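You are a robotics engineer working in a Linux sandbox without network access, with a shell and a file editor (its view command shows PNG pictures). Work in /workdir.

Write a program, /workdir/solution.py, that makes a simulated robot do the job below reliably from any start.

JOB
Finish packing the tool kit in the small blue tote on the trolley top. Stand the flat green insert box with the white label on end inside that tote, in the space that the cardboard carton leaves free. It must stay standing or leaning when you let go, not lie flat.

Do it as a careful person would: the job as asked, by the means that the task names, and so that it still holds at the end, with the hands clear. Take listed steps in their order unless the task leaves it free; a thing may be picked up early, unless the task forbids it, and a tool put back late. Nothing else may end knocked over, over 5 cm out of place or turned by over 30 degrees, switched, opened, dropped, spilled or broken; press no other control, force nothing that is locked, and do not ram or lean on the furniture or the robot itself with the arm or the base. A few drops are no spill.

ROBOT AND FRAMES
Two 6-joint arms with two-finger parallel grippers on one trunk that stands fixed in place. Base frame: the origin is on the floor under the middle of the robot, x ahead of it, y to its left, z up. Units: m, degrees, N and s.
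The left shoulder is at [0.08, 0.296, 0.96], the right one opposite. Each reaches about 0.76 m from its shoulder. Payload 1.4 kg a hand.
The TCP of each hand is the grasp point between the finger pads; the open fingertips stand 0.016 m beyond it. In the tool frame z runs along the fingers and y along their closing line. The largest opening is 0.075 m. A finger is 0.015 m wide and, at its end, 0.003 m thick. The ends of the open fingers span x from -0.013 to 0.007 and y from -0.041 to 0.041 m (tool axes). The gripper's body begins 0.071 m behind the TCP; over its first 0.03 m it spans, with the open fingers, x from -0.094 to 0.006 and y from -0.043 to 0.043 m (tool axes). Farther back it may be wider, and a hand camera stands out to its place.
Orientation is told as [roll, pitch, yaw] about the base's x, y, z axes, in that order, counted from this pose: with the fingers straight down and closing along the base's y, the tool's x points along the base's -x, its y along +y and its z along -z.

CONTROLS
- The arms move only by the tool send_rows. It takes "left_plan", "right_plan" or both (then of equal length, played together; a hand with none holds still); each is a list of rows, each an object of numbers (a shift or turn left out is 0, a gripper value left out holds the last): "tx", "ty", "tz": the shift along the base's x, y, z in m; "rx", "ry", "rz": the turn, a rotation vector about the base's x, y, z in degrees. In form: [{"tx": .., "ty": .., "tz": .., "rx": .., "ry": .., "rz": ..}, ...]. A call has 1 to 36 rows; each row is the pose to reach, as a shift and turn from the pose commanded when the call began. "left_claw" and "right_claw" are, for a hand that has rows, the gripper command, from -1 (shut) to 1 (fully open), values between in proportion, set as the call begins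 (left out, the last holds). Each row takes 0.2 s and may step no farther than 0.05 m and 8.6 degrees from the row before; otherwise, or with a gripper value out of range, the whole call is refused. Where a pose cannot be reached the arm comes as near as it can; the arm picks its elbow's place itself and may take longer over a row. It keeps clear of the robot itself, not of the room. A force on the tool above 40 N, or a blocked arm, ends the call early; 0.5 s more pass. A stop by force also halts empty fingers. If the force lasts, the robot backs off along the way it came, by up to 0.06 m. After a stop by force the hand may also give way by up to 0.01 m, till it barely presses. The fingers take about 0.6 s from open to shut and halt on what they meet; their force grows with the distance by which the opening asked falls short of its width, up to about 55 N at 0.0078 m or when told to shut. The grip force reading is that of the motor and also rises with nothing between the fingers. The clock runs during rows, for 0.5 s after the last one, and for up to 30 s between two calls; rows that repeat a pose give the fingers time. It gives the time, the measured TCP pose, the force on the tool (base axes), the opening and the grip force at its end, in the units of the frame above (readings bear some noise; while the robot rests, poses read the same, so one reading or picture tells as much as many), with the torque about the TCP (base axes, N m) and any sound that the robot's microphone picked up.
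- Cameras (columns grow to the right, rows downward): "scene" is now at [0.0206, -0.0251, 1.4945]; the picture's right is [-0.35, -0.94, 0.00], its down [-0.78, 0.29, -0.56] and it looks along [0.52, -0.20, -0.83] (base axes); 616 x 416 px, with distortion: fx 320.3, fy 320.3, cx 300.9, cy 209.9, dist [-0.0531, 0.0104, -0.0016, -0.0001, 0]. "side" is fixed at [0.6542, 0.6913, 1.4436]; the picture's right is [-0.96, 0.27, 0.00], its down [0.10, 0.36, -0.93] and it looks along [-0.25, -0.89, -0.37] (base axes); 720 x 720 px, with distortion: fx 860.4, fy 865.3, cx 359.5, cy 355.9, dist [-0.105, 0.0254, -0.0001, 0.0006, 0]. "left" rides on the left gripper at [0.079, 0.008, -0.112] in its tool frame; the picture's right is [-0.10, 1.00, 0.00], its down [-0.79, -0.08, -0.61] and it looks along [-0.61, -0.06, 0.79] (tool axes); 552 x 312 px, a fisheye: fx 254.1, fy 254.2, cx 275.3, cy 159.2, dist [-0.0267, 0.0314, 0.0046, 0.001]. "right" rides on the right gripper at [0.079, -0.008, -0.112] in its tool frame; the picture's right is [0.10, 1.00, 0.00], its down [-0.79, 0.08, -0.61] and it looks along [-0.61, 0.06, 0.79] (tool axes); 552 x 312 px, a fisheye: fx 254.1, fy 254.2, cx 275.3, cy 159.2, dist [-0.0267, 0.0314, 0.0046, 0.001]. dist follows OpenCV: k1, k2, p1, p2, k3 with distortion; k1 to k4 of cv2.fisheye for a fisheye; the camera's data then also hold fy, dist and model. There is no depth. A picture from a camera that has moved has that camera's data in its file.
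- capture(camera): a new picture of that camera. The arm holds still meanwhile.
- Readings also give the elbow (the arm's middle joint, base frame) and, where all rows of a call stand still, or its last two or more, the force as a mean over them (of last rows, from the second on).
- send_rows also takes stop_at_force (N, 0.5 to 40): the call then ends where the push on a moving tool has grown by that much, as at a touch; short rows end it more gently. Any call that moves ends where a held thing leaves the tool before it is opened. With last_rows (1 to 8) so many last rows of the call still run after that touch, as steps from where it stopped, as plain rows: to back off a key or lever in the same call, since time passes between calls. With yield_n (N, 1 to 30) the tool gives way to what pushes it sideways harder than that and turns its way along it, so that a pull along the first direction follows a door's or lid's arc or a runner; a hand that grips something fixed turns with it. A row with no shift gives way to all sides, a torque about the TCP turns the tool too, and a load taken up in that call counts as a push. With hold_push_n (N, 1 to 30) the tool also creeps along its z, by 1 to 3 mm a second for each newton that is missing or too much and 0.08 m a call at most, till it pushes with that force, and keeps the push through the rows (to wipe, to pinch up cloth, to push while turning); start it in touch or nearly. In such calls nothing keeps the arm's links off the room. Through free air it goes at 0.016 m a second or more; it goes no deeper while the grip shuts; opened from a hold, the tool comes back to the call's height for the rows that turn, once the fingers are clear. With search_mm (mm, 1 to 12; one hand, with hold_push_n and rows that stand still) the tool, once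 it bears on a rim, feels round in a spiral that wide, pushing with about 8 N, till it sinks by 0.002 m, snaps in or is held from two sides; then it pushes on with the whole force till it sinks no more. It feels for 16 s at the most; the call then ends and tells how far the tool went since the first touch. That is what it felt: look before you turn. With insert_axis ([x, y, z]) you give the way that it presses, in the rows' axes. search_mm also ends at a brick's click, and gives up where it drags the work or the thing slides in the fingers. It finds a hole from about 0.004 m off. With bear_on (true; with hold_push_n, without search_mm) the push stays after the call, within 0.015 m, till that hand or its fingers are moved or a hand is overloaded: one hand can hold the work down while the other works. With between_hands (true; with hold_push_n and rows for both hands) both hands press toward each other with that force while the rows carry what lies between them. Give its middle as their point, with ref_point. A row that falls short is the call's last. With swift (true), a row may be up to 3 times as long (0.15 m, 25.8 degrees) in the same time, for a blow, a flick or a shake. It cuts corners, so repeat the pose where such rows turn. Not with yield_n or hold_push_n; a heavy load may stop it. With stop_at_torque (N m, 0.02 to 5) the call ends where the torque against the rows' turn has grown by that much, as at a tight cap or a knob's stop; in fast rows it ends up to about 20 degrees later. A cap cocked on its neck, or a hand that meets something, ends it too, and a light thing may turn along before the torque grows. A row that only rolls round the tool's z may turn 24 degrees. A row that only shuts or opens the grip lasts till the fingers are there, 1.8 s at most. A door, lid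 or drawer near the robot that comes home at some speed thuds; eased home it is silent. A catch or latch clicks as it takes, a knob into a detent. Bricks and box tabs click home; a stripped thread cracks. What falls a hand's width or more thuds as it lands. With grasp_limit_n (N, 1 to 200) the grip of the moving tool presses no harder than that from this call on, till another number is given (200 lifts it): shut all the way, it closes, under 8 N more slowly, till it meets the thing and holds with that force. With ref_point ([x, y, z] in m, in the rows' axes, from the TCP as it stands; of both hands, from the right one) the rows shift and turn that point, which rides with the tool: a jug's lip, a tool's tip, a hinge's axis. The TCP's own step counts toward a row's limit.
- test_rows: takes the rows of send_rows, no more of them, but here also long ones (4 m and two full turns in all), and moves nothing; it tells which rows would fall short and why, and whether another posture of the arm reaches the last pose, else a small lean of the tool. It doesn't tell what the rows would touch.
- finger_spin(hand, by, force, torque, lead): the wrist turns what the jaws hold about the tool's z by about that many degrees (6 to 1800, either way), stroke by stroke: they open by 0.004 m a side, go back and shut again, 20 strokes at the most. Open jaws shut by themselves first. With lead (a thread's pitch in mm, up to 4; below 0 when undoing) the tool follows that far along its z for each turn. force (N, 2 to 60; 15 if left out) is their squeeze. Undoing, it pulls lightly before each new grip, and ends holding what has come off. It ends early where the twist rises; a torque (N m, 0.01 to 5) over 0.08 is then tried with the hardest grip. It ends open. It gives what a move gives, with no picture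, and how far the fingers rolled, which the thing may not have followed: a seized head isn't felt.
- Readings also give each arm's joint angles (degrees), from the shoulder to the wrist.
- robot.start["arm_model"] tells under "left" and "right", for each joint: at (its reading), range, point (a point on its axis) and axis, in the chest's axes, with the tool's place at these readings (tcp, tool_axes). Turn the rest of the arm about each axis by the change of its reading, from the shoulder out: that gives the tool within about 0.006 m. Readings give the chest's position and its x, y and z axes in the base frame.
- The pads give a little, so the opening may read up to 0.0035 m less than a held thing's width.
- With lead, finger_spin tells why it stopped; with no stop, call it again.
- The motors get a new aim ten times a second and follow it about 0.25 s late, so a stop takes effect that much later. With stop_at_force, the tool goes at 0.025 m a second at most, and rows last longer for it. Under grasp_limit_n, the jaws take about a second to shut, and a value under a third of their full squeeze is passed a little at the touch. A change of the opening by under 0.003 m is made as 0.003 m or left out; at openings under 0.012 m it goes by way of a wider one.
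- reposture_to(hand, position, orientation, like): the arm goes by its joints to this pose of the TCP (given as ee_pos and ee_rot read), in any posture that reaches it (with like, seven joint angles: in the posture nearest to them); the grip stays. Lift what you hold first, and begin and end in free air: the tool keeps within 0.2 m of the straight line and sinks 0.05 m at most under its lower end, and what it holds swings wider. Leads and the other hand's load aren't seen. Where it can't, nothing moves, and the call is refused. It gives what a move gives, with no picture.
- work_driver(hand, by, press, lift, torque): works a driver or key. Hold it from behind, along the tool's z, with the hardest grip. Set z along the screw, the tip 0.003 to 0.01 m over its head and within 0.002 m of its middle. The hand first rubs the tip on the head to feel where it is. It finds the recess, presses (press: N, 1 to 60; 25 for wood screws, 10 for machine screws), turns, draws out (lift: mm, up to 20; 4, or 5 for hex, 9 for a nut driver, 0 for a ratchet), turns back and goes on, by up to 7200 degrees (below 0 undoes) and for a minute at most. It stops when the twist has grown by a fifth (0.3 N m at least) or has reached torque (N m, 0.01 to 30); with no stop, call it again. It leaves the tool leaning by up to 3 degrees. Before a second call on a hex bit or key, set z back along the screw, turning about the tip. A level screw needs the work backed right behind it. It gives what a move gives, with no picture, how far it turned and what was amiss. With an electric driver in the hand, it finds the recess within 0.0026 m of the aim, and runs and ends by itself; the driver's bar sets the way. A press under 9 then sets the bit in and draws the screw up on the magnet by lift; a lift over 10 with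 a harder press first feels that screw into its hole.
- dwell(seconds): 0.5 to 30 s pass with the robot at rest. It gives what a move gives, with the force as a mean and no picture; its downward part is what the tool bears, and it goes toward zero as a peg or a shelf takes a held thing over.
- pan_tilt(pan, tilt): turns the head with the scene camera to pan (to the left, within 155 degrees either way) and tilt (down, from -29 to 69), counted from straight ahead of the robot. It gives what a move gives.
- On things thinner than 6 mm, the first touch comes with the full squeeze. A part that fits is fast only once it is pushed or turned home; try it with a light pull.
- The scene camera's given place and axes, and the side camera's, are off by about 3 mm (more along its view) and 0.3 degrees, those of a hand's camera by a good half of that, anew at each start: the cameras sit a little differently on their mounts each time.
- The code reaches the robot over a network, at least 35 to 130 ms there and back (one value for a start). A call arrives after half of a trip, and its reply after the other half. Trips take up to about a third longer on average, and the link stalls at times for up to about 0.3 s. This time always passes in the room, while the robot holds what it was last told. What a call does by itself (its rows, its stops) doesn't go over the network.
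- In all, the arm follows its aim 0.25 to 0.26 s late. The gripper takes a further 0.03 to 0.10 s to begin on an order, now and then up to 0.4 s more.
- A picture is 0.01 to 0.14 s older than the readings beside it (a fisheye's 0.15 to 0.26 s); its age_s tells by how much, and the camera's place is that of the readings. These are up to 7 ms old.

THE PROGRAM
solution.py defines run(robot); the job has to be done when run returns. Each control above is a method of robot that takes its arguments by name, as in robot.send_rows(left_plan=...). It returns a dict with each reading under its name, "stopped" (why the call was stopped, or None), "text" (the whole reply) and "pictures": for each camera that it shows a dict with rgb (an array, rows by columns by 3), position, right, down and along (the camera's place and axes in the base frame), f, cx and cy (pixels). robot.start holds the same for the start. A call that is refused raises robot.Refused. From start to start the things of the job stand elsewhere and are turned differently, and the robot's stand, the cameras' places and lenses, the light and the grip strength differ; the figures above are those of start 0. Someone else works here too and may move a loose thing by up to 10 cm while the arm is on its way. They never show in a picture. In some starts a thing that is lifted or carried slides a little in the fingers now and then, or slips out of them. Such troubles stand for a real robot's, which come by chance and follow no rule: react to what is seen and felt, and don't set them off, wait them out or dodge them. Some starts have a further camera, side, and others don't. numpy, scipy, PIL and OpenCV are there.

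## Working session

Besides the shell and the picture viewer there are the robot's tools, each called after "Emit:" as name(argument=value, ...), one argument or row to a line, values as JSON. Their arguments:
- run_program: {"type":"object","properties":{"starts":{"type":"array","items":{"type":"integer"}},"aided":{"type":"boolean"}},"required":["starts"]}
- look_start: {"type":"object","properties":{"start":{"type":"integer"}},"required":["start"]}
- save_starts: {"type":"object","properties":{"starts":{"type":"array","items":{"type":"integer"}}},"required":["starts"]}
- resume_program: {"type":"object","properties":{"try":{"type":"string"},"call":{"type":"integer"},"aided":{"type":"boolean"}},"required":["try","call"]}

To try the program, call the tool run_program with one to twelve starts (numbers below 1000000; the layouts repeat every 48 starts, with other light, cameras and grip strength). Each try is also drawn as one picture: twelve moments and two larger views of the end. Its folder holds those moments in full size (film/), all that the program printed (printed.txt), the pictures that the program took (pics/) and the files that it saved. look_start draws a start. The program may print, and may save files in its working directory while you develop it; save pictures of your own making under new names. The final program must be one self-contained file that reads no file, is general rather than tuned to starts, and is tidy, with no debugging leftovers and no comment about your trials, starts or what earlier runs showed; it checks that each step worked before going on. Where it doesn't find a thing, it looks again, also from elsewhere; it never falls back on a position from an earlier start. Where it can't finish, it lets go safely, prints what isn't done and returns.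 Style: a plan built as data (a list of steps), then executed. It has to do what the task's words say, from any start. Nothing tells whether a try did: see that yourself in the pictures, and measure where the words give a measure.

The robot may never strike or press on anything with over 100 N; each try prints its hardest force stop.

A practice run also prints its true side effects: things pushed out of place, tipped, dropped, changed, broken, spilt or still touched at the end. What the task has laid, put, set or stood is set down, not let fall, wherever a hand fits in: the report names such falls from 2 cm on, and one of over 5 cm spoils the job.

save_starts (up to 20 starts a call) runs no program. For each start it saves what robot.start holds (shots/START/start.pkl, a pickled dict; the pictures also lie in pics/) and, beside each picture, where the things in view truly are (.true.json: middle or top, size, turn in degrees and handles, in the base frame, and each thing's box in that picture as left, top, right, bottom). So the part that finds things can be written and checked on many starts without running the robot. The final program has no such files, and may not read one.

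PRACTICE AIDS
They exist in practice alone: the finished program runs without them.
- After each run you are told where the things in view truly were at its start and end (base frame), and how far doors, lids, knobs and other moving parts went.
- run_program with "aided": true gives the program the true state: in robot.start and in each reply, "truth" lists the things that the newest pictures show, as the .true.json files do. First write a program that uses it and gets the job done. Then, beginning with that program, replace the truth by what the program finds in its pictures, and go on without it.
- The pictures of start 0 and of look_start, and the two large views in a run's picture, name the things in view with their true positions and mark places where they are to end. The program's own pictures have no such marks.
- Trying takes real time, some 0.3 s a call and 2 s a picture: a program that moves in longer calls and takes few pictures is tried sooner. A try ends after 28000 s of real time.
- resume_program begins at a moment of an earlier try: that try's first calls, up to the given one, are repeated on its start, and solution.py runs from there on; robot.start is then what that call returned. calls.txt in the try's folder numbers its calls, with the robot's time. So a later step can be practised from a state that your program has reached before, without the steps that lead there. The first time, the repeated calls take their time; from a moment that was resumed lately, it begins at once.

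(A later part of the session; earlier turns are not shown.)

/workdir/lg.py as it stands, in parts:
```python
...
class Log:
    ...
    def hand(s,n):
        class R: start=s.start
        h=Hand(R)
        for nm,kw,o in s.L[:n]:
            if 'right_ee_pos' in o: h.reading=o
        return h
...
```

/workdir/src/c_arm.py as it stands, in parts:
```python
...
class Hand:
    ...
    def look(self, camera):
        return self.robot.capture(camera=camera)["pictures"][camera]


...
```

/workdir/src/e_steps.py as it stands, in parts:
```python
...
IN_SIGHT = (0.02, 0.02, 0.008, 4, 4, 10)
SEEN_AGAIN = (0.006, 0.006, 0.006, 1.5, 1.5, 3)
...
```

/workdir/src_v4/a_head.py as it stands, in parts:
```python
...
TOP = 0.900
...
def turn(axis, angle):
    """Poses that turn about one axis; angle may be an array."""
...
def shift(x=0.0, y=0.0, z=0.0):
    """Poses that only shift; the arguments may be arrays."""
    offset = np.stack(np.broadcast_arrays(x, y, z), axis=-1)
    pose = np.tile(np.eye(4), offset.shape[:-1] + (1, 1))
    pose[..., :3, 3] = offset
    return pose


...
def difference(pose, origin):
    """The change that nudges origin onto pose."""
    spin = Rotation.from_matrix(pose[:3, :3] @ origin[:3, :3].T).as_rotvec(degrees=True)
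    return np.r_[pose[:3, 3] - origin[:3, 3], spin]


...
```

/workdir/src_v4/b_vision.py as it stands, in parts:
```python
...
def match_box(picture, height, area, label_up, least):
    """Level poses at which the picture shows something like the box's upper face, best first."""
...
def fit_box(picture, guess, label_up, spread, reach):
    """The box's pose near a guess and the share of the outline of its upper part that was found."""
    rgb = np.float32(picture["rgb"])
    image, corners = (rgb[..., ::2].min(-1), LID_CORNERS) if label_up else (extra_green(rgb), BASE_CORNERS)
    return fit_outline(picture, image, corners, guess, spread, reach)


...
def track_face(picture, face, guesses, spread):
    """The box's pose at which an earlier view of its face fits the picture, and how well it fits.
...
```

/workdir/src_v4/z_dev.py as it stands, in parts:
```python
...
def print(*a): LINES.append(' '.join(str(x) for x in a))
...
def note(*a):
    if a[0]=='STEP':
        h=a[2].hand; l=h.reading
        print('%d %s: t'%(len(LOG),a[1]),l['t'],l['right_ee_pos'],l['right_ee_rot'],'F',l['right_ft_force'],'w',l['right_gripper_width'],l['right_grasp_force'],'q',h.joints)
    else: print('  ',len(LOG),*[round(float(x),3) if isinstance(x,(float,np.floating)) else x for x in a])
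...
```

```bash
cd /workdir; cat src/e_steps.py
```

```text
# --------------------------------------------------------------- the steps

PARK = np.array([-6.0, -28, 85, 75, 90, 0])
HEAD_VIEWS = [(-15, 48), (-32, 44), (5, 52)]
LOOKOUTS = np.array([(-22, 18, 85, 10, 62, -105), (0, 20, 65, 40, 90, -95)])
GRIP_FORCE, DRAG_FORCE = 20, 7
GOOD_FIT, CLOSE_FIT = 0.6, 0.82

# How far a pose may be from where it is expected (three shifts, three turns).
IN_SIGHT = (0.02, 0.02, 0.008, 4, 4, 10)
SEEN_AGAIN = (0.006, 0.006, 0.006, 1.5, 1.5, 3)
IN_THE_FINGERS = (0.012, 0.002, 0.008, 2, 15, 4)
HALF_HIDDEN = (0.012, 0.002, 0.004, 0.05, 0.05, 0.05)
FOUND_BEFORE = (0.003, 0.003, 0.003, 1, 1, 1)
READING_ERROR = (0.012, 0.012, 0.012, 5, 5, 5)


class Job:
    """What is known of the work place, and the steps that act on it.

    seen is the box's pose as the hand's camera finds it, grip the tool's pose
    in the box's frame and way_out the pose from which the hand entered the tote.
    """

    def __init__(self, robot):
        self.robot, self.hand = robot, Hand(robot)
        self.room = self.label_up = self.move = None
        self.seen = self.face = self.grip = self.stand = self.way_out = None
        self.holding = self.done = False
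        self.tried = []

    # Looking round

    def park(self):
        hand = self.hand
        if hand.joints[2] < ELBOW_BEND:
            hand.reposture(PARK)
        if self.room is None and hand.pose[2, 3] < TOP + 0.1:
            hand.glide(shift(-0.02, 0, TOP + 0.1 - hand.pose[2, 3]) @ hand.pose, 0.03)
        hand.travel(self.room, PARK)

    def head_views(self):
        """Pictures of the top from the head, each of which renews the room."""
        for pan, tilt in HEAD_VIEWS:
            self.robot.pan_tilt(pan=pan, tilt=tilt)
            picture = self.hand.look("scene")
            top, tote = find_top(picture), find_tote(picture)
            carton = tote is not None and find_carton(picture, tote)
            if top is not None and carton:
                self.room = Room(top, tote, carton, find_clutter(picture, top), self.tried)
                yield picture

    def hand_views(self):
        """Pictures from the hand of what the tote hides from the head."""
        x, y, _ = self.room.tote[:3, 3] - BASE
        for joints in LOOKOUTS + (np.degrees(np.arctan2(y, x)), 0, 0, 0, 0, 0):
            self.hand.travel(self.room, joints, right_claw=1)
            picture = self.hand.look("right")
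            tote, share = fit_tote(picture, self.room.tote, READING_ERROR, 30)
            note('lookout', share, difference(tote, self.room.tote))
            yield seen_from(picture, tote @ inv(self.room.tote)) if share > 0.5 else picture

    def choose_from(self, picture):
        """Choose the next move if the picture shows the box on the top; tells whether it does."""
        found = find_box(picture, self.room)
        if found:
            box, self.label_up = found
            self.move = choose_move(self.room, box)
            note('MOVE', self.move.kind, self.label_up, self.move.box[:2, 3], heading(self.move.box), self.move.grip[:3, 3], self.move.grip[:3, 2], self.move.goal is not None and self.move.goal[:2, 3])
        return bool(found)

    def survey(self):
        """See that the box stands in the tote, or else find it and choose the next move."""
        for picture in self.head_views():
            if self.stand is not None:
                self.done = shows_box(picture, resting_boxes(self.room, self.stand.wall))
            if self.done or self.choose_from(picture):
                return
        if self.room is None:
            raise Trouble("the tote with its carton is not to be seen")
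        if not any(self.choose_from(picture) for picture in self.hand_views()):
            raise Trouble("the box is not to be seen lying on the top")

    # Reaching for the box

    def go_over(self):
        pose = self.move.box @ self.move.grip
        self.tried.append(pose)
        joints, _ = solve_arm(backed_off(pose, LOOK_FROM))
        self.hand.travel(self.room, joints, right_claw=claw(self.move.opening))

    def sight(self):
        """Find the box with the hand's camera and remember the look of its face."""
        picture, box = self.hand.look("right"), self.move.box
        x, y, _ = box[:3, 3]
        guesses = [box]
        for height in (TOP, TOP - 0.01, TOP + 0.01):
            for guess in match_box(picture, height, (x - 0.1, x + 0.1, y - 0.1, y + 0.1), self.label_up, 0.4):
                guesses.append(guess if guess[:3, 0] @ box[:3, 0] > 0 else guess @ turn("z", 180))
        fits = [fit_box(picture, guess, self.label_up, IN_SIGHT, 10) for guess in guesses]
        self.seen, share = max(fits, key=lambda fit: fit[1] - 0.01 * norm(difference(fit[0], box)[3:5]))
        note('sight', share, difference(self.seen, box))
        if share < GOOD_FIT or not small(difference(self.seen, box), 0.03, 15):
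            raise Trouble("the box is not where it was")
        self.face = Face(self.label_up, face_view(picture, self.seen, self.label_up))

    def approach(self, distance, tolerance):
        """Bring the fingers to a distance from their place on the box."""
        goal = backed_off(self.seen @ self.move.grip, distance)
        self.hand.settle(within_reach(goal, self.move.box @ self.move.grip, FINGERTIPS), tolerance)

    def close_in(self, distance, tolerance):
        """Approach the box and see it again from there."""
        self.approach(distance, tolerance)
        seen, fit = track_face(self.hand.look("right"), self.face, [self.seen], SEEN_AGAIN)
        note('miss', fit, (inv(seen) @ self.hand.pose @ FINGERTIPS - self.move.grip @ FINGERTIPS)[:3, 3], difference(seen, self.move.box))
        if fit < GOOD_FIT or norm((seen - self.seen)[:3, 3]) > 0.015:
            raise Trouble("the box is not where it was")
        self.seen, self.grip = seen, inv(seen) @ self.hand.pose

    def straddle(self):
        for _ in range(3):
            self.close_in(0, 0.0015)
            miss = np.abs(((self.grip - self.move.grip) @ FINGERTIPS)[:3, 3])
            if np.all(miss < (0.004, 0.004, 0.002)):
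                return
        if np.any(miss > (0.008, 0.008, 0.005)):
            raise Trouble("the fingers do not get to the box")

    def press(self):
        """Lower the fingertips until they are felt to bear on the lid."""
        for _ in range(9):
            if self.hand.upward_force > DRAG_FORCE:
                return
            self.hand.glide(shift(z=-0.005) @ self.hand.pose)
        raise Trouble("the fingers feel no box under them")

    def drag(self, share):
        """Draw the box this share of the way to its goal."""
        way = share * (self.move.goal - self.move.box)[:2, 3]
        note('pressed', self.hand.pose[:3, 3], self.hand.reading['right_ft_force'])
        self.hand.glide(shift(*way, -0.003) @ self.hand.pose, 0.008)

    # Holding the box

    @property
    def held_box(self):
        return self.hand.pose @ inv(self.grip)

    def holds(self):
        return self.holding and abs(self.hand.opening - BOX[1]) < 0.005

    def check_hold(self):
        if not self.holds():
            raise Trouble("the box is not in the fingers")

    def grasp(self):
        self.hand.jaws(0, grasp_limit_n=GRIP_FORCE)
        self.holding, self.grip = True, squared(self.grip)
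        self.check_hold()
        self.tried.clear()

    def lift(self):
        """Raise the box a little, and away from whatever it lies near."""
        ways = shift(*grid((0, -0.008, 0.008), (0, -0.008, 0.008)), 0.021)
        leeway = np.minimum(self.room.leeway(ways @ self.hand.pose, BOX[1]),
                            self.room.box_gap(ways @ self.held_box))
        self.hand.settle(ways[np.argmax(np.minimum(leeway, 0.015))] @ self.hand.pose, 0.008, 0.01)
        self.check_hold()

    def measure_grip(self):
        """See how the box sits in the fingers, where it may have slid; returns the picture."""
        self.check_hold()
        picture = self.hand.look("right")
        near, before = seen_from(picture, self.hand.pose), inv(self.grip)
        if np.isfinite(face_view(near, before, self.label_up)).mean() > 0.7:
            held, fit = track_face(near, self.face, turn("y", (0, -15, 15, -30, 30)) @ before, IN_THE_FINGERS)
        else:
            held, fit = track_face(near, self.face, [before], HALF_HIDDEN)
        note('held', fit, difference(held, before), inv(held)[:3, 3], np.isfinite(face_view(near, held, self.label_up)).mean())
        if fit < GOOD_FIT:
            raise Trouble("the box has turned in the fingers")
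        # The plain underside tells the pose too coarsely for small changes.
        if self.label_up or not small(difference(held, before), 0.006, 7):
            self.grip = inv(held)
        return picture

    def check_grip(self):
        """Make sure that the fingers still have a good hold, and remember how that looks."""
        near = seen_from(self.measure_grip(), self.hand.pose)
        self.face = Face(self.label_up, face_view(near, inv(self.grip), self.label_up))
        along, _, up = (self.grip @ FINGERTIPS)[:3, 3]
        if up > 0.002 or along > BOX[0] / 2 - 0.003:
            raise Trouble("the box has slid to the fingertips")

    def let_go(self, opening):
        self.hand.jaws(opening)
        self.holding = False

    def back_off(self):
        self.hand.glide(backed_off(self.hand.pose, LOOK_FROM))

    # Laying the box on the top

    def choose_place(self):
        """Choose where to lay the held box for a new grip."""
        places = resting_places(self.room, self.move.box, upright_grips(self.room))
        fitting = places[approach_leeway(self.room, places @ squared(self.move.grip), GRIP_OPENING) > 0.012]
        self.move = self.move._replace(goal=fitting[0] if len(fitting) else self.move.box)

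    def laid(self, height):
        """The tool's pose with the box as flat as may be and its lowest corner at height over its goal."""
        goal, held = self.move.goal, inv(self.grip)
        pose = within_reach(goal @ self.grip, goal @ squared(self.move.grip), held)
        top = TOP + (self.seen - self.move.box)[2, 3]
        return shift(z=top + height - lowest_corner(pose @ held)) @ pose

    def carry(self):
        """Bring the box just over its goal, keeping it low where the way is free."""
        over = self.laid(0.018)
        stops = low_way(self.room, self.hand.pose, over, self.grip)
        note('low way', stops and len(stops))
        if stops is None:
            self.hand.travel(self.room, solve_arm(over)[0], self.grip)
        for pose in stops or []:
            self.hand.glide(pose)
            self.check_hold()

    def set_down(self):
        self.hand.settle(self.laid(0.012), 0.003)
        self.hand.glide(shift(z=-0.015) @ self.hand.pose, 0.005)
        self.hand.ease_off()

    def sink(self):
        """Lower the box where it is until it bears on something."""
        self.hand.glide(shift(z=TOP - lowest_corner(self.held_box)) @ self.hand.pose, 0.005, stop_at_force=20)
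        self.hand.ease_off()

    # Standing the box in the tote

    def plan_stand(self, walls, least):
        stand = choose_stand(self.room, self.grip, walls, least)
        if stand is None:
            raise Trouble("the box cannot be stood from this grip")
        self.stand = stand
        note('stand', stand.wall, stand.leeway, (inv(self.room.tote) @ stand.final @ FOOT)[:2, 3], np.degrees(np.arccos((inv(self.room.tote) @ stand.final)[2, 2])))

    def tip_upright(self):
        self.plan_stand(WALLS, 0.003)
        self.hand.travel(self.room, solve_arm(self.stand.above @ self.grip)[0], self.grip)
        self.way_out = self.hand.pose

    def check_tote(self):
        """Make sure that the tote has stayed, and keep clear of wherever the carton is now."""
        picture = self.hand.look("scene")
        tote, share = fit_tote(picture, self.room.tote, ON_THE_TOP, 5)
        note('check tote', share, difference(tote, self.room.tote))
        if share < 0.35:
            raise Trouble("the tote is not where it was")
        carton = self.room.carton + (find_carton(picture, tote) or ())
        self.room = self.room._replace(carton=(min(carton), max(carton)))

    def lower(self, share):
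        """Lower the box part of the way, then see where the tote truly is from the hand."""
        self.plan_stand([self.stand.wall], 0)
        box = nudged(self.stand.above, share * difference(self.stand.final, self.stand.above))
        self.hand.settle(box @ self.grip, 0.006, 0.01)
        picture = self.measure_grip()
        tote, fit = fit_tote(picture, self.room.tote, FOUND_BEFORE, 45)
        if fit < CLOSE_FIT:
            tote, fit = fit_tote(picture, self.room.tote, READING_ERROR, 45)
        note('tote', fit, difference(tote, self.room.tote))
        if fit > GOOD_FIT:
            self.room = self.room._replace(tote=tote)

    def touch_down(self):
        """Set the foot on the floor; where it strays on the way down, aim off and do it again."""
        self.plan_stand([self.stand.wall], 0)
        aim = foot = self.stand.final @ FOOT
        grip = inv(FOOT) @ self.grip
        for _ in range(3):
            self.hand.settle(shift(z=0.008) @ aim @ grip, 0.003, 0.01)
            self.hand.glide(shift(z=-0.001) @ aim @ grip, 0.005)
            self.hand.ease_off()
            self.check_hold()
            miss = difference(self.held_box @ FOOT, foot)
            note('foot miss', miss)
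            stray = miss * (1, 1, 0, 1, 1, 1)
            if small(stray, 0.007, 3):
                break
            aim = nudged(aim, -0.7 * stray)
        if abs(miss[2]) > 0.012 or not small(stray, 0.012, 5):
            raise Trouble("the foot does not get to its place")
        note('down', (inv(self.room.tote) @ self.held_box @ FOOT)[:3, 3], np.degrees(np.arccos((inv(self.room.tote) @ self.held_box)[2, 2]))); self.hand.look("right")

    def draw_back(self):
        self.hand.glide(self.hand.pose @ shift(z=-0.035), 0.008)

    def rise(self):
        """Leave the tote the way the hand came in."""
        self.hand.glide(self.way_out, 0.01)
        self.way_out = None


# --------------------------------------------------------------- the plans

MOST_MOVES = 20

Step = namedtuple("Step", "title action arguments", defaults=[()])

BACK_OFF = Step("back off", Job.back_off)
OPEN = Step("open the fingers", Job.let_go, [RELEASE_OPENING])
RISE = Step("rise out of the tote", Job.rise)

LOOKING = [Step("move the arm out of the view", Job.park),
           Step("find the box and a move for it", Job.survey)]

REACHING = [Step("go over the box", Job.go_over),
            Step("find it with the hand's camera", Job.sight),
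            Step("close in on it", Job.close_in, [0.022, 0.004])]

HOOKING = [Step("reach down behind it", Job.approach, [0, 0.002]),
           Step("draw it nearer", Job.drag, [1]),
           BACK_OFF]

DRAGGING = [Step("bring the fingertips to its lid", Job.approach, [0, 0.002]),
            Step("bear on the lid", Job.press),
            Step("drag the box half of the way", Job.drag, [0.5]),
            Step("bear on the lid anew", Job.press),
            Step("drag it the rest of the way", Job.drag, [0.5]),
            BACK_OFF]

PICKING = [Step("bring the fingers round it", Job.straddle),
           Step("grasp the box", Job.grasp),
           Step("lift it", Job.lift)]

LAYING = [Step("carry the box to a free place", Job.carry),
          Step("set it down", Job.set_down),
          Step("let go", Job.let_go, [GRIP_OPENING]),
          BACK_OFF]

STANDING = [Step("check the grip", Job.check_grip),
            Step("tip it upright over the tote", Job.tip_upright),
            Step("check the grip again", Job.check_grip),
            Step("check the tote", Job.check_tote),
            Step("dip its foot into the tote", Job.lower, [0.35]),
            Step("lower it further", Job.lower, [0.6]),
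            Step("set its foot on the floor", Job.touch_down),
            Step("let it lean on the wall", Job.let_go, [RELEASE_OPENING]),
            Step("draw the fingers back", Job.draw_back),
            RISE]

LETTING_GO = [Step("lower the box where it is", Job.sink),
              OPEN,
              BACK_OFF]

PLANS = {"hook": REACHING + HOOKING,
         "drag": REACHING + DRAGGING,
         "carry": REACHING + PICKING + LAYING,
         "stand": REACHING + PICKING + STANDING}


def recovery_plan(job):
    """The steps that free the hand after a trouble, with the box set down first if it is held."""
    rise = [] if job.way_out is None else [RISE]
    if job.holds():
        return rise + [Step("choose a free place", Job.choose_place)] + LAYING
    return ([OPEN] if job.holding else []) + (rise or [BACK_OFF])


def execute(job, plan):
    """Run the steps up to the first that fails; tells whether all worked."""
    for title, action, arguments in plan:
        try:
            action(job, *arguments)
            note('STEP', title, job)
        except (Trouble, job.robot.Refused) as trouble:
            print(f"Trouble: could not {title}: {trouble}")
            note('', job.hand.look("scene") is None, job.hand.look("right") is None)
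            return False
    return True


def recover(job):
    if not any(execute(job, recovery_plan(job)) for _ in range(3)) and job.holding:
        execute(job, LETTING_GO)


def run(robot):
    job, moves = Job(robot), 0
    while any(execute(job, LOOKING) for _ in range(2)) and not job.done and moves < MOST_MOVES:
        moves += 1
        if not execute(job, PLANS[job.move.kind]):
            recover(job)
    if job.done:
        print("The job is done: the insert box stands on end in the tote.")
    else:
        print("Not done: the insert box is not seen standing in the tote.")
```

```bash
cd /workdir; cat src/d_plan.py; cat t42v.py; cat t42.py
```

```text
# ------------------------------------------------------- choosing the moves

GRIP_OPENING = 0.062
RELEASE_OPENING = 0.054
DRAG_OPENING = 0.014
END_GRIP = 0.031
LOOK_FROM = 0.05
FINGERTIPS = shift(z=TIP)
FOOT = shift(-BOX[0] / 2, 0, -BOX[2] / 2)
WALLS = (0, 90, 180, 270)

# A move takes the box at a pose with a grip (the tool's pose in the box's frame) to a goal on the top.
Move = namedtuple("Move", "kind box grip opening goal")
# A stand leans the box on one wall of the tote, coming from a pose above it.
Stand = namedtuple("Stand", "wall above final leeway")


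def grip_on_box(end=0.0, along=0.0, tilt=0.0, twist=0.0, roll=0.0, opening=GRIP_OPENING, height=0.001):
    """Tool poses in the box's frame, with the lowest fingertip at height over the top.

    end turns the whole about the box's upright, along moves the fingers away
    from the middle and tilt points them toward the hand's camera.
    """
    attitude = turn("z", twist) @ turn("x", roll) @ turn("y", 180 + np.asarray(tilt)) @ shift(z=-TIP)
    lowest = place(attitude, hand_balls(opening)[:4, :3])[..., 2].min(-1)
    return turn("z", end) @ shift(along, 0, height - BOX[2] / 2 - lowest) @ attitude


def backed_off(pose, distance):
    """The tool drawn up from the top and a little toward its camera, which then sees the whole box."""
    way = pose[..., :3, 0] * (0.4, 0.4, 0) + (0, 0, 1)
    way *= distance / norm(way, axis=-1, keepdims=True)
    return shift(*np.moveaxis(way, -1, 0)) @ pose


def squared(grip):
    """The grip once the fingers have shut and turned the box into line with them."""
    x, y = grip[:2, 1] * np.sign(grip[1, 1])
    return shift(grip[0, 3]) @ turn("z", np.degrees(np.arctan2(x, y))) @ shift(*-grip[:2, 3]) @ grip


def approach_leeway(room, poses, opening):
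    """The leeway at tool poses and on the way to them; none where the like has been tried twice in vain."""
    leeway = np.minimum(room.leeway(poses, opening), room.leeway(backed_off(poses, LOOK_FROM), opening))
    tries = sum(norm((poses - pose) * (1, 1, 1, 12), axis=(-2, -1)) < 0.5 for pose in room.tried)
    return np.where(tries < 2, leeway, 0)


def within_reach(goal, planned, pivot):
    """The goal, turned about a frame on the tool toward the planned attitude as far as the reach asks."""
    spin = difference(planned, goal) * (0, 0, 0, 1, 1, 1)
    poses = np.array([nudged(goal @ pivot, spin * share) for share in (0, 0.4, 0.7, 1)]) @ inv(pivot)
    return poses[np.argmax(np.minimum(solve_arm(poses)[1], 0.006))]


def low_way(room, start, goal, grip):
    """The stops of a way that keeps the held box near the top, or None."""
    shifted = nudged(start, difference(goal, start) * (1, 1, 1, 0, 0, 0))
    for stops in ([goal], [shifted, goal]):
        poses = np.concatenate([between(a, b, 20) for a, b in zip([start] + stops, stops)])
        joints, ease = solve_arm(poses)
        gaps = room.clearance(joints, BOX[1], grip)
        if (ease[1:].min() > 0 and np.abs(np.diff(joints, axis=0)).max() < 25
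                and gaps.min() > min(0.008, gaps[0] - 0.002)):
            return stops
    return None


def leaning_box(tote, wall, along, lean, foot_to_wall):
    """Poses of the box with its back to a wall of the tote and its top leaning that way."""
    depth = np.where(wall % 180 == 0, *TOTE_INSIDE) / 2
    foot = tote @ turn("z", wall) @ shift(depth - foot_to_wall, along, TOTE_FLOOR - TOP)
    return foot @ turn("y", lean - 90) @ inv(FOOT)


def resting_boxes(room, wall):
    """The poses in which the box stands on end beside the carton, leaning on this wall."""
    along, lean = grid(np.arange(-0.08, 0.081, 0.004), (8, 14, 20, 26))
    boxes = leaning_box(room.tote, wall, along, lean, BOX[0] * np.sin(np.radians(lean)))
    return boxes[room.box_gap(boxes) > -0.004]


def choose_stand(room, grip, walls=WALLS, least=0.005):
    """Where a box in this grip is best stood, with the pose above it to start from, or None.

    It is let go past its tipping point, so that it sinks against the wall, and
    with its foot near enough to the wall not to slide away.
    """
    wall, along, lean, foot_to_wall = grid(walls, np.arange(-0.05, 0.051, 0.005),
                                           (15.5, 17, 18.5), (0.031, 0.034))
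    boxes = leaning_box(room.tote, wall, along, lean, foot_to_wall)
    length = place(inv(room.tote), boxes[:, :3, 3])[:, 0]
    beside = np.maximum(room.carton[0] - length, length - room.carton[1]) - BOX[1] / 2
    leeway = np.minimum(room.leeway(boxes @ grip, RELEASE_OPENING), beside / 2)
    merit = np.minimum(leeway, 0.009) + 0.05 * beside - 0.001 * np.abs(lean - 17) - 0.8 * foot_to_wall
    for k in [k for k in np.argsort(-merit) if leeway[k] > least][:4]:
        facing = room.tote @ turn("z", wall[k])
        facing[:3, 3] = (boxes[k] @ grip)[:3, 3]
        back, raised, swung = grid((0.015, 0.03, 0.045), (0, 7, 14), (0, -10, 10))
        starts = (facing @ shift(-back, 0, TOTE[2] + 0.02) @ turn("z", swung) @ turn("y", -raised)
                  @ inv(facing) @ boxes[k])
        ways = np.array([between(start, boxes[k], 12) for start in starts])
        gaps = np.minimum(room.leeway(ways @ grip, BOX[1]), room.box_gap(ways) + 0.012)
        ease = np.minimum(gaps, np.linspace(0.02, 0.01, 12)) - np.linspace(0.02, 0.01, 12)
        best = np.argmax(ease.min(1) - 0.02 * back - 1e-4 * (raised + np.abs(swung)))
        if gaps[best].min() > least:
            return Stand(wall[k], starts[best], boxes[k], min(gaps[best].min(), leeway[k]))
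    return None


def upright_grips(room):
    """Grips near either end from which the box can be stood in the tote with reach to spare."""
    tilts, leeway = np.arange(10, 26, 3), 0
    for farther, weight in ((0, 2), (0.018, 1)):
        there = room._replace(tote=shift(farther) @ room.tote)
        stands = [choose_stand(there, grip_on_box(0, END_GRIP, tilt), least=0.002) for tilt in tilts]
        leeway += weight * np.array([min(stand.leeway, 0.008) if stand else 0 for stand in stands])
    if leeway.max() <= 0:
        raise Trouble("no wall of the tote can be reached")
    end, tilt = grid((0, 180), tilts[leeway >= 0.9 * leeway.max()])
    return grip_on_box(end, END_GRIP, tilt)[np.argsort(np.abs(tilt - 19))]


def carrying_grips():
    """Grips for setting the box down elsewhere, the surest first."""
    end, along, tilt, twist, roll = grid((0, 180), (0, -0.018, -0.033, 0.018, 0.033), np.arange(-40, 21, 10),
                                         (0, -10, 10, -20, 20), (0, -6, 6))
    cost = 150 * np.abs(along) + 0.1 * np.abs(tilt + 10) + 0.4 * np.abs(twist) + 1.2 * np.abs(roll)
    return grip_on_box(end, along, tilt, twist, roll)[np.argsort(cost)]


def lies_free(room, poses, gap):
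    """Whether boxes at these poses lie well on the top and by a gap away from all else."""
    on_top = np.array([min(map(room.on_top, corners)) for corners in place(poses, cuboid(BOX)[:4])])
    return (on_top > 0.025) & (room.box_gap(poses) > gap)


def resting_places(room, box, grips):
    """Free places on the top where one of the grips is easy, the best and nearest first."""
    x, y, yaw = grid(np.arange(0.32, 0.58, 0.025), np.arange(-0.42, 0.0, 0.025), np.arange(0, 360, 15))
    places = shift(x, y, TOP + BOX[2] / 2) @ turn("z", yaw)
    places = places[lies_free(room, places, 0.035)]
    leeway = np.max([approach_leeway(room, places @ grip, GRIP_OPENING) for grip in grips], axis=0)
    cost = (-np.minimum(leeway, 0.032) + 0.03 * norm(places[:, :3, 3] - box[:3, 3], axis=1)
            - 0.003 * places[:, :3, 0] @ box[:3, 0])
    return places[[k for k in np.argsort(cost) if leeway[k] > 0.02]]


def choose_carry(room, box, final_grips):
    """A grip and a place to set the box down where a final grip is easy, or None."""
    places, grips = resting_places(room, box, final_grips), carrying_grips()
    here = approach_leeway(room, box @ grips, GRIP_OPENING)
    for wanted in (0.018, 0.009):
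        for grip in grips[here > wanted][:40]:
            fits = approach_leeway(room, places @ squared(grip), GRIP_OPENING) > 0.015
            if fits.any():
                return Move("carry", box, grip, GRIP_OPENING, places[fits][0])
    return None


def dragging_grips(way, hooked):
    """Fingertip poses, with their costs, that move the box along a way told in its own frame.

    Hooked fingers reach down behind the box. The others bear on its lid, which
    asks for less reach but counts on friction.
    """
    spots = (0.012, 0.018, 0.024) if hooked else (0, -0.018, 0.018, -0.034, 0.034)
    end, spot, tilt, roll = grid(np.arange(0, 360, 15), spots, np.arange(-45, 1, 9),
                                 (0, -12, 12, -24, 24, -40, 40, -55, 55))
    cost = 0.2 * np.abs(spot) + 2e-4 * np.abs(roll) + 1e-4 * np.abs(tilt + 16)
    if not hooked:
        return shift(spot) @ grip_on_box(end, 0, tilt, 0, roll, DRAG_OPENING, BOX[2] + 0.004), cost
    side = np.argmax(np.abs(way) / BOX[:2])
    behind = np.outer(-way, BOX[side] / 2 / abs(way[side]) + spot)
    grips = shift(*behind) @ grip_on_box(end, 0, tilt, 0, roll, DRAG_OPENING, 0.003)
    clear = outside(place(grips, hand_balls(DRAG_OPENING)[:, :3]), BOX / 2).min(-1) > 0.003
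    clear &= abs(way[side]) > 0.8
    return grips[clear], (cost + 0.006 * np.abs(grips[:, side, 1]))[clear]


def choose_drag(room, box):
    """Fingertips on the box and a place to drag it to where it is easier to take, or None.

    Bearing on the lid and hooking behind the box take turns.
    """
    way, stroke = grid(np.radians(np.arange(0, 360, 22.5)), (0.04, 0.07, 0.10))
    goals = shift(stroke * np.cos(way), stroke * np.sin(way)) @ box
    gaps = room.box_gap(np.array([between(box, goal, 5) for goal in goals])).min(1)
    free = (gaps > min(room.box_gap(box), 0.015) - 0.002) & lies_free(room, goals, 0.015)
    later = carrying_grips()[:250]
    now, *merit = (min(approach_leeway(room, pose @ later, GRIP_OPENING).max(), 0.028)
                   for pose in [box, *goals[free]])
    ranked = [goals[free][k] for k in np.argsort(0.05 * stroke[free] - merit) if merit[k] > now + 0.004]
    hook_first = len(room.tried) % 2 == 1
    for hooked, goal in product((hook_first, not hook_first), ranked):
        way = (goal - box)[:3, 3] @ box[:3, :2]
        grips, cost = dragging_grips(way / norm(way), hooked)
        leeway = approach_leeway(room, box @ grips, DRAG_OPENING)
        grips, cost, leeway = (part[leeway > 0.004] for part in (grips, cost, leeway))
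        leeway = np.minimum(leeway, room.leeway(between(box, goal, 5)[1:, None] @ grips, DRAG_OPENING).min(0))
        if np.any(leeway > 0.004):
            best = np.argmax(np.where(leeway > 0.004, np.minimum(leeway, 0.02) - cost, -np.inf))
            return Move("hook" if hooked else "drag", box, grips[best], DRAG_OPENING, goal)
    return None


def choose_move(room, box):
    """Stand the box in the tote if it lies right for that, else bring it to lie better."""
    grips = upright_grips(room)
    leeway = approach_leeway(room, box @ grips, GRIP_OPENING)
    if leeway.max() > 0.012:
        grip = grips[np.argmax(np.minimum(leeway, 0.018))]
        end_for_end = turn("z", 0 if grip[0, 3] > 0 else 180)
        return Move("stand", box @ end_for_end, end_for_end @ grip, GRIP_OPENING, None)
    move = choose_carry(room, box, grips) or choose_drag(room, box)
    if move is None:
        raise Trouble("the box lies out of reach")
    return move


def pick(picture,box,label_up,guesses,w=4):
    fits = [fit_box(picture, guess, label_up, IN_SIGHT, 10) for guess in guesses]
    seen, share = max(fits, key=lambda fit: fit[1] - norm(difference(fit[0], box)*(w,w,w,0.01,0.01,0.01)))
    return seen,share, share>=0.6 and small(difference(seen, box), 0.03, 15)
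def matched(picture,box,label_up):
    x, y, _ = box[:3, 3]
    return [guess if guess[:3, 0] @ box[:3, 0] > 0 else guess @ turn("z", 180) for height in (TOP, TOP - 0.01, TOP + 0.01) for guess in match_box(picture, height, (x - 0.1, x + 0.1, y - 0.1, y + 0.1), label_up, 0.4)]
def sight1(picture,box,label_up):
    return pick(picture,box,label_up,matched(picture,box,label_up)+list(shift(z=np.arange(-0.018,0.019,0.006))@box))
def sight2(picture,box,label_up):
    eye=np.asarray(picture['position']); G=[box]
    for g in matched(picture,box,label_up):
        ray=g[:3,3]-eye; G+=[g,shift(*ray*(norm(box[:3,3]-eye)/norm(ray)-1))@g]
    return pick(picture,box,label_up,G)
def sight3(picture,box,label_up):
    right,down=np.asarray(picture['right']),np.asarray(picture['down'])
    a,b=grid(*[np.linspace(-0.018,0.018,5)]*2)
    return pick(picture,box,label_up,shift(*(np.outer(right,a)+np.outer(down,b)))@box)
def track1(picture,face,seen):
    new,fit=track_face(picture,face,shift(z=(0,-0.004,0.004,-0.008,0.008))@seen,SEEN_AGAIN)
    return new,fit, fit>=0.6 and norm((new-seen)[:3,3])<0.015
def track2(picture,face,seen):
    new,fit=track_face(picture,face,shift(z=(0,-0.004,0.004,-0.008,0.008,-0.012,0.012))@seen,SEEN_AGAIN)
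    return new,fit, fit>=0.6 and norm((new-seen)[:3,3])<0.02
from lg import *
from multiprocessing import Pool
import importlib
IN_SIGHT = (0.02, 0.02, 0.008, 4, 4, 10); SEEN_AGAIN = (0.006, 0.006, 0.006, 1.5, 1.5, 3)
def sight0(picture,box,label_up):
    x, y, _ = box[:3, 3]; guesses = [box]
    for height in (TOP, TOP - 0.01, TOP + 0.01):
        for guess in match_box(picture, height, (x - 0.1, x + 0.1, y - 0.1, y + 0.1), label_up, 0.4):
            guesses.append(guess if guess[:3, 0] @ box[:3, 0] > 0 else guess @ turn("z", 180))
    fits = [fit_box(picture, guess, label_up, IN_SIGHT, 10) for guess in guesses]
    seen, share = max(fits, key=lambda fit: fit[1] - 0.01 * norm(difference(fit[0], box)[3:5]))
    return seen,share, share>=0.6 and small(difference(seen, box), 0.03, 15)
def track0(picture,face,seen):
    new,fit=track_face(picture,face,[seen],SEEN_AGAIN)
    return new,fit, fit>=0.6 and norm((new-seen)[:3,3])<0.015
exec(open('t42v.py').read())
S=pickle.load(open('/tmp/seq.pkl','rb'))
def one(k):
    s=S[k]; seen,share,ok=sight(s['pics'][0],s['box'],s['up']); out=[(ok,share,difference(seen,s['box']))]
    face=Face(s['up'],face_view(s['pics'][0],seen,s['up']))
    for p in s['pics'][1:]:
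        if not ok: break
        seen,fit,ok=track(p,face,seen); out.append((ok,fit,difference(seen,s['box'])))
    return out
if __name__=='__main__':
    sight,track=globals()[sys.argv[1]],globals()[sys.argv[2]]
    cv2.setNumThreads(1); t0=time.time()
    with Pool(2) as P: R=P.map(one,range(len(S)),4)
    pickle.dump(R,open(f'/tmp/res_{sys.argv[1]}_{sys.argv[2]}.pkl','wb')); bad=0
    for k,(s,r) in enumerate(zip(S,R)):
        mv=s['moved'][len(r)-1]; moved=mv is not None and mv>0.02
        if (not r[-1][0] and not moved) or (r[-1][0] and moved):
            bad+=1; print(k,s['run'][2:],s['kind'],s['up'],s['n'][len(r)-1],'stage',len(r)-1,'ok' if r[-1][0] else 'FAIL','%.2f'%r[-1][1],np.round(r[-1][2]*(1e3,1e3,1e3,1,1,1)),'moved',mv and round(mv,3), 'first',np.round(r[0][2][:3]*1e3))
    print('bad',bad,'of',len(S),'%.0fs'%(time.time()-t0))
```

```bash
cd /workdir; cp -r src src_v5; python3 - <<'EOF'
p='src/e_steps.py'
s=open(p).read()
old=s[s.index("        guesses = [box]\n"):s.index("        note('sight'")]
new='''        guesses = list(shift(z=np.linspace(-0.018, 0.018, 7)) @ box)
        for height in (TOP, TOP - 0.01, TOP + 0.01):
            for guess in match_box(picture, height, (x - 0.1, x + 0.1, y - 0.1, y + 0.1), self.label_up, 0.4):
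                guesses.append(guess if guess[:3, 0] @ box[:3, 0] > 0 else guess @ turn("z", 180))
        fits = [fit_box(picture, guess, self.label_up, IN_SIGHT, 10) for guess in guesses]
        self.seen, share = max(fits, key=lambda fit: fit[1] - norm(difference(fit[0], box) * STRAY_COST))
'''
s=s.replace(old,new)
s=s.replace('''        seen, fit = track_face(self.hand.look("right"), self.face, [self.seen], SEEN_AGAIN)
''','''        guesses = shift(z=(0, -0.004, 0.004, -0.008, 0.008)) @ self.seen
        seen, fit = track_face(self.hand.look("right"), self.face, guesses, SEEN_AGAIN)
''')
s=s.replace('''READING_ERROR = (0.012, 0.012, 0.012, 5, 5, 5)
''','''READING_ERROR = (0.012, 0.012, 0.012, 5, 5, 5)
STRAY_COST = (4, 4, 4, 0.01, 0.01, 0.01)
''')
open(p,'w').write(s)
EOF
cat src/z_dev.py; cat lg.py; ls runs | tail -30; grep -h "pressed\|could not" runs/028_*/notes.txt | head -60
```

```text
# ---- development wrapper
import pickle
def heading(pose): return np.degrees(np.arctan2(pose[1, 0], pose[0, 0]))
LOG=[]; SEEN=[0]; LINES=[]
real_print=print
def print(*a): LINES.append(' '.join(str(x) for x in a))
class Spy:
    def __init__(s,r): s.r=r; s.start=r.start; s.Refused=r.Refused
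    def __getattr__(s,n):
        f=getattr(s.r,n)
        def g(**kw):
            o=f(**kw); LOG.append((n,kw,o))
            if o.get('stopped'): print('   STOP',len(LOG),o['stopped'])
            if n=='capture':
                out=[]
                for t in o.get('truth',[]):
                    if t['name']=='carbide insert box': out.append(('box',t['centre'],t['yaw'],t['tilt'],t['foot_top_z']))
                    if t['name']=='small parts tote': out.append(('tote',t['centre'][:2],t['yaw']))
                if out and out!=SEEN[0]: print('      [%d %s]'%(len(LOG),kw['camera']),*out)
                SEEN[0]=out
            return o
        return g
def note(*a):
    if a[0]=='STEP':
        h=a[2].hand; l=h.reading
        print('%d %s: t'%(len(LOG),a[1]),l['t'],l['right_ee_pos'],l['right_ee_rot'],'F',l['right_ft_force'],'w',l['right_gripper_width'],l['right_grasp_force'],'q',h.joints)
    else: print('  ',len(LOG),*[round(float(x),3) if isinstance(x,(float,np.floating)) else x for x in a])
real_run=run
def run(robot):
    np.set_printoptions(precision=4,suppress=True,linewidth=200)
    robot=Spy(robot)
    try: real_run(robot)
    finally:
        pickle.dump((robot.start,LOG),open('log.pkl','wb')); open('notes.txt','w').write('\n'.join(LINES)+'\n')
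        real_print(' '.join(l.split()[2]+('' if l.split()[3]=='True' else '(down)') if 'MOVE' in l else '!'+l.split('could not ')[1][:16].replace(' ','_') if 'Trouble' in l else 'SLIP' if 'left the tool' in l else 'STOP' if 'STOP' in l else l[:15] for l in LINES if any(w in l for w in ('STOP','Trouble','MOVE','done')))[:400])
exec(''.join(open('/workdir/src/'+f).read() for f in ('a_head.py','b_vision.py','c_arm.py','d_plan.py')))
import pickle,dev,time,sys
np.set_printoptions(precision=4,suppress=True,linewidth=200)
class Log:
    def __init__(s,run): s.start,s.L=pickle.load(open(f'/workdir/runs/{run}/log.pkl','rb'))
    def pic(s,n):
        nm,kw,o=s.L[n-1]; return o['pictures'][kw['camera']]
    def hand(s,n):
        class R: start=s.start
        h=Hand(R)
        for nm,kw,o in s.L[:n]:
            if 'right_ee_pos' in o: h.reading=o
        return h
    def true(s,n,name='carbide insert box'):
        for t in s.L[n-1][2].get('truth',[]):
            if t['name']==name: return t
    def caps(s,cam): return [i+1 for i,(nm,kw,o) in enumerate(s.L) if nm=='capture' and kw['camera']==cam]
def wire(corners,pose):
    V=place(pose,corners); return [(V[a],V[b]) for a,b in [(0,1),(1,2),(2,3),(3,0),(4,5),(5,6),(6,7),(7,4),(0,4),(1,5),(2,6),(3,7)]]
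def tiltof(g): return np.degrees(np.arctan2(-g[0,2],-g[2,2]))
def tile(ims,cols,out):
    h=max(i.shape[0] for i in ims); w=max(i.shape[1] for i in ims); rows=(len(ims)+cols-1)//cols
    M=np.zeros((rows*h,cols*w,3),np.uint8)
    for k,i in enumerate(ims): M[k//cols*h:k//cols*h+i.shape[0],k%cols*w:k%cols*w+i.shape[1]]=i
    cv2.imwrite(out,M)
def heading(pose): return np.degrees(np.arctan2(pose[1, 0], pose[0, 0]))
023_start29
023_start30
023_start31
024_start23
025_start23
026_start23
027_start119
027_start167
027_start199
027_start200
027_start206
027_start211
027_start215
027_start23
027_start242
027_start257
027_start305
027_start71
028_start107
028_start113
028_start119
028_start215
028_start23
028_start251
028_start263
028_start311
028_start353
028_start359
028_start65
028_start71
Trouble: could not close in on it: the box is not where it was
Trouble: could not bring the fingers round it: the box is not where it was
Trouble: could not bring the fingers round it: the box is not where it was
   72 pressed [ 0.4647 -0.1634  0.9238] [0.4, -0.5, 7.8]
   73 pressed [ 0.4496 -0.1648  0.9232] [5.2, 1.0, 8.8]
   85 pressed [ 0.4547 -0.1694  0.9254] [2.1, -1.6, 7.3]
   89 pressed [ 0.4367 -0.1712  0.9235] [4.1, -0.7, 8.2]
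   100 pressed [ 0.4546 -0.1677  0.9309] [2.8, -0.5, 8.1]
   102 pressed [ 0.4321 -0.1763  0.9299] [6.6, 1.8, 7.2]
Trouble: could not bear on the lid: the fingers feel no box under them
   35 pressed [ 0.6578 -0.1806  0.9185] [0.9, -0.5, 1.6]
Trouble: could not bear on the lid: the fingers feel no box under them
   38 pressed [ 0.7372 -0.2557  0.9357] [-2.8, -0.6, -0.4]
Trouble: could not bear on the lid: the fingers feel no box under them
Trouble: could not reach down behind it: the hand does not get to its place
Trouble: could not close in on it: the box is not where it was
   103 pressed [ 0.7028 -0.412   0.9347] [-3.3, 0.4, 3.7]
   125 pressed [ 0.6695 -0.2596  0.94  ] [3.8, 1.5, 9.9]
   129 pressed [ 0.6372 -0.2437  0.9381] [4.4, 0.4, 7.7]
Trouble: could not bear on the lid: the fingers feel no box under them
Trouble: could not bring the fingers round it: the hand does not get to its place
Trouble: could not find it with the hand's camera: the box is not where it was
   56 pressed [ 0.7206 -0.3076  0.9366] [-12.9, 3.7, 0.7]
Trouble: could not bear on the lid: the fingers feel no box under them
   41 pressed [ 0.6972 -0.3444  0.9336] [-5.4, 0.4, 0.5]
   14 pressed [ 0.5367 -0.1863  0.9241] [2.1, -0.5, 7.8]
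   15 pressed [ 0.5373 -0.1905  0.9235] [5.5, 1.9, 7.5]
   18 pressed [ 0.7089 -0.3211  0.9454] [6.0, -0.2, 7.3]
   26 pressed [ 0.6722 -0.3013  0.9307] [0.3, -0.8, 7.6]
   41 pressed [ 0.7428 -0.2669  0.9358] [-8.4, -2.2, -0.2]
Trouble: could not bear on the lid: the fingers feel no box under them
Trouble: could not close in on it: the box is not where it was
Trouble: could not bear on the lid: the fingers feel no box under them
Trouble: could not close in on it: the box is not where it was
Trouble: could not close in on it: the box is not where it was
Trouble: could not reach down behind it: the hand does not get to its place
Trouble: could not bear on the lid: the fingers feel no box under them
Trouble: could not close in on it: the box is not where it was
   195 pressed [ 0.6878 -0.3835  0.9438] [10.5, -1.5, 7.5]
   199 pressed [ 0.6473 -0.3697  0.9297] [4.8, -0.8, 7.6]
Trouble: could not bear on the lid: the fingers feel no box under them
   246 pressed [ 0.7066 -0.3803  0.9454] [4.0, -0.4, 7.2]
   249 pressed [ 0.6707 -0.3653  0.944 ] [3.1, 0.1, 8.1]
   263 pressed [ 0.6425 -0.3511  0.929 ] [1.9, 0.6, 2.5]
Trouble: could not bear on the lid: the fingers feel no box under them
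   40 pressed [ 0.732  -0.2639  0.9385] [2.1, 1.0, 0.5]
Trouble: could not bear on the lid: the fingers feel no box under them
Trouble: could not close in on it: the box is not where it was
Trouble: could not bear on the lid: the fingers feel no box under them
Trouble: could not find it with the hand's camera: the box is not where it was
   123 pressed [ 0.6432 -0.3589  0.9388] [5.1, 0.0, 8.5]
   125 pressed [ 0.6087 -0.3242  0.9254] [3.7, 1.2, 7.6]
   136 pressed [ 0.678  -0.3771  0.9325] [12.8, -1.8, 2.8]
Trouble: could not close in on it: the box is not where it was
   20 pressed [ 0.5992 -0.2008  0.9145] [8.9, 1.6, 4.5]
Trouble: could not tip it upright over the tote: stopped in row 7 (right hand): the held thing left the tool; the commanded pose is now the measured one
Trouble: could not close in on it: the box is not where it was
Trouble: could not find it with the hand's camera: the box is not where it was
Trouble: could not bear on the lid: the fingers feel no box under them
Trouble: could not find it with the hand's camera: the box is not where it was
```

```bash
cd /workdir; cat > t43.py <<'EOF'
from lg import *
import glob,re
for d in sorted(glob.glob('runs/028_*')):
    run=d.split('/')[1]; L=Log(run); lines=open(d+'/notes.txt').read().split('\n')
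    for i,l in enumerate(lines):
        m=re.match(r'(\d+) bring the fingertips',l)
        if m:
            n=int(m.group(1)); out=[]; 
            z0=L.L[n-1][2]['right_ee_pos']; 
            k=n
            while k<len(L.L) and L.L[k][0]=='send_rows' and len(L.L[k][1]['right_plan'])==1 and abs(L.L[k][1]['right_plan'][0]['tz']+0.005)<0.003:
                o=L.L[k][2]; out.append('%.0f/%.1f'%((o['right_ee_pos'][2]-z0[2])*1e3,o['right_ft_force'][2])); k+=1
            print(run[4:],n,np.round(z0,3),'el %.0f'%L.L[n-1][2]['right_joint angles'][3],'F0',L.L[n-1][2]['right_ft_force'][2],' '.join(out),'|',lines[i+1][:20])
EOF
python3 t43.py
```

```text
start107 66 [ 0.45  -0.173  0.931] el 96 F0 2.4 -5/0.4 -5/4.9 -6/5.3 -6/5.0 -7/6.0 -7/7.8 | 72 bear on the lid: 
start107 83 [ 0.452 -0.172  0.929] el 96 F0 0.1 -3/2.1 -3/7.3 | 85 bear on the lid: 
start107 99 [ 0.455 -0.168  0.934] el 80 F0 2.5 -3/8.1 | 100 bear on the lid:
start113 14 [ 0.672 -0.201  0.927] el 40 F0 1.2 -0/-2.1 1/0.1 -0/0.0 -1/0.2 -2/1.8 -2/4.4 -5/2.5 -7/5.4 -9/5.5 | Trouble: could not b
start119 14 [ 0.69  -0.32   0.952] el 48 F0 -3.0 -4/1.1 -4/3.5 -5/2.8 -4/2.4 -5/3.1 -5/3.3 -5/2.2 -5/4.1 -6/5.4 | Trouble: could not b
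start119 52 [ 0.691 -0.366  0.949] el 47 F0 1.5 -2/1.9 -2/1.0 -2/2.1 -2/1.7 -2/2.5 -2/3.6 -3/4.1 -3/2.3 -3/4.9 | Trouble: could not b
start119 117 [ 0.658 -0.26   0.95 ] el 40 F0 2.5 -8/0.8 -8/4.2 -8/2.0 -9/5.9 -9/3.8 -9/5.2 -10/6.3 -10/9.9 | 125 bear on the lid:
start215 12 [ 0.694 -0.322  0.952] el 43 F0 0.2 -5/1.0 -5/3.9 -5/0.9 -5/3.4 -6/3.2 -6/3.0 -6/4.7 -6/6.3 -10/4.9 | Trouble: could not b
start23 17 [ 0.693 -0.32   0.958] el 46 F0 1.7 -11/1.4 -11/-0.2 -11/3.3 -11/5.5 -11/4.5 -12/5.2 -12/4.9 -12/6.6 -14/4.1 | Trouble: could not b
start251 9 [ 0.527 -0.19   0.929] el 74 F0 2.2 -3/1.0 -3/4.4 -4/5.8 -4/7.0 -5/7.8 | 14 bear on the lid: 
start263 10 [ 0.686 -0.32   0.948] el 48 F0 1.4 -2/0.7 -2/4.0 -2/4.4 -2/3.6 -3/2.3 -2/4.6 -3/5.1 -3/7.3 | 18 bear on the lid: 
start263 54 [ 0.691 -0.376  0.952] el 46 F0 0.6 -4/1.9 -4/2.3 -5/2.6 -5/2.8 -5/2.6 -5/3.0 -5/3.2 -6/3.6 -6/4.0 | Trouble: could not b
start263 85 [ 0.701 -0.376  0.948] el 48 F0 1.0 1/3.1 -0/2.5 0/3.8 -1/3.6 -1/4.0 -3/3.9 -5/4.6 -5/5.1 -6/5.1 | Trouble: could not b
start263 145 [ 0.672 -0.376  0.951] el 46 F0 -1.5 -1/2.3 -5/1.8 -5/3.4 -6/2.5 -6/3.8 -6/5.3 -7/4.2 -7/3.7 -7/4.7 | Trouble: could not b
start263 187 [ 0.675 -0.382  0.947] el 36 F0 -3.8 -1/2.8 -1/2.0 -2/-0.2 -2/5.5 -3/6.3 -3/5.9 -3/5.3 -3/7.5 | 195 bear on the lid:
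start263 214 [ 0.682 -0.381  0.951] el 49 F0 1.9 -3/0.9 -4/1.8 -4/3.9 -5/2.7 -5/3.7 -5/4.1 -5/3.8 -5/4.2 -5/5.9 | Trouble: could not b
start263 238 [ 0.695 -0.379  0.948] el 60 F0 0.6 -1/2.5 -1/3.5 -1/4.8 -1/5.3 -1/4.7 -1/5.6 -1/6.8 -2/7.2 | 246 bear on the lid:
start311 14 [ 0.683 -0.318  0.958] el 75 F0 -1.1 -2/1.1 -6/0.9 -11/0.8 -11/4.3 -10/4.7 -11/3.0 -11/3.6 -11/2.6 -12/3.9 | Trouble: could not b
start311 52 [ 0.676 -0.374  0.952] el 55 F0 2.7 -5/2.0 -5/2.1 -6/5.7 -5/2.7 -6/3.5 -6/5.6 -9/4.8 -10/5.9 -11/4.2 | Trouble: could not b
start311 86 [ 0.647 -0.363  0.949] el 68 F0 -2.6 0/1.4 -4/2.3 -5/2.9 -6/3.0 -6/4.7 -6/4.5 -7/5.1 -7/5.5 -10/5.8 | Trouble: could not b
start311 115 [ 0.624 -0.356  0.947] el 62 F0 1.8 -4/2.7 -6/3.9 -6/4.8 -7/4.4 -7/6.9 -7/6.7 -7/7.0 -8/8.5 | 123 bear on the lid:
start359 28 [ 0.711 -0.248  0.953] el 69 F0 0.2 -1/1.3 -2/1.3 -2/2.1 -2/0.7 -3/3.3 -3/3.2 -3/3.9 -4/4.4 -4/3.8 | Trouble: could not b
start359 63 [ 0.712 -0.253  0.955] el 67 F0 0.2 1/0.3 -6/2.1 -7/1.9 -7/2.8 -8/2.2 -8/3.4 -8/3.0 -9/4.0 -9/4.6 | Trouble: could not b
start359 93 [ 0.71  -0.241  0.952] el 70 F0 -2.2 -1/0.2 -2/0.6 -2/0.0 -2/1.1 -2/1.7 -3/3.2 -3/2.2 -4/2.9 -4/3.9 | Trouble: could not b
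start359 147 [ 0.714 -0.231  0.946] el 64 F0 2.2 -1/4.0 -1/4.0 -1/4.6 -1/5.6 -2/5.3 -2/6.1 -2/7.2 | 154 bear on the lid:
start65 11 [ 0.66  -0.2    0.931] el 63 F0 1.3 -3/2.0 -3/3.0 -4/3.1 -4/3.3 -4/3.6 -5/4.3 -5/6.2 -6/5.4 -6/4.6 | Trouble: could not b
start65 33 [ 0.667 -0.197  0.93 ] el 46 F0 2.3 -1/2.4 -1/1.7 -2/1.6 -2/4.4 -3/4.8 -3/5.1 -4/4.9 -5/4.2 -7/5.4 | Trouble: could not b
start65 58 [ 0.631 -0.199  0.928] el 66 F0 0.1 -1/1.6 -2/2.9 -3/2.6 -3/2.9 -4/3.0 -4/6.3 -4/5.2 -5/5.6 -5/6.1 | Trouble: could not b
start71 9 [ 0.689 -0.322  0.954] el 48 F0 1.8 -6/1.9 -7/2.9 -7/2.2 -7/4.3 -7/2.1 -8/2.6 -7/5.7 -8/5.5 -8/5.6 | Trouble: could not b
```

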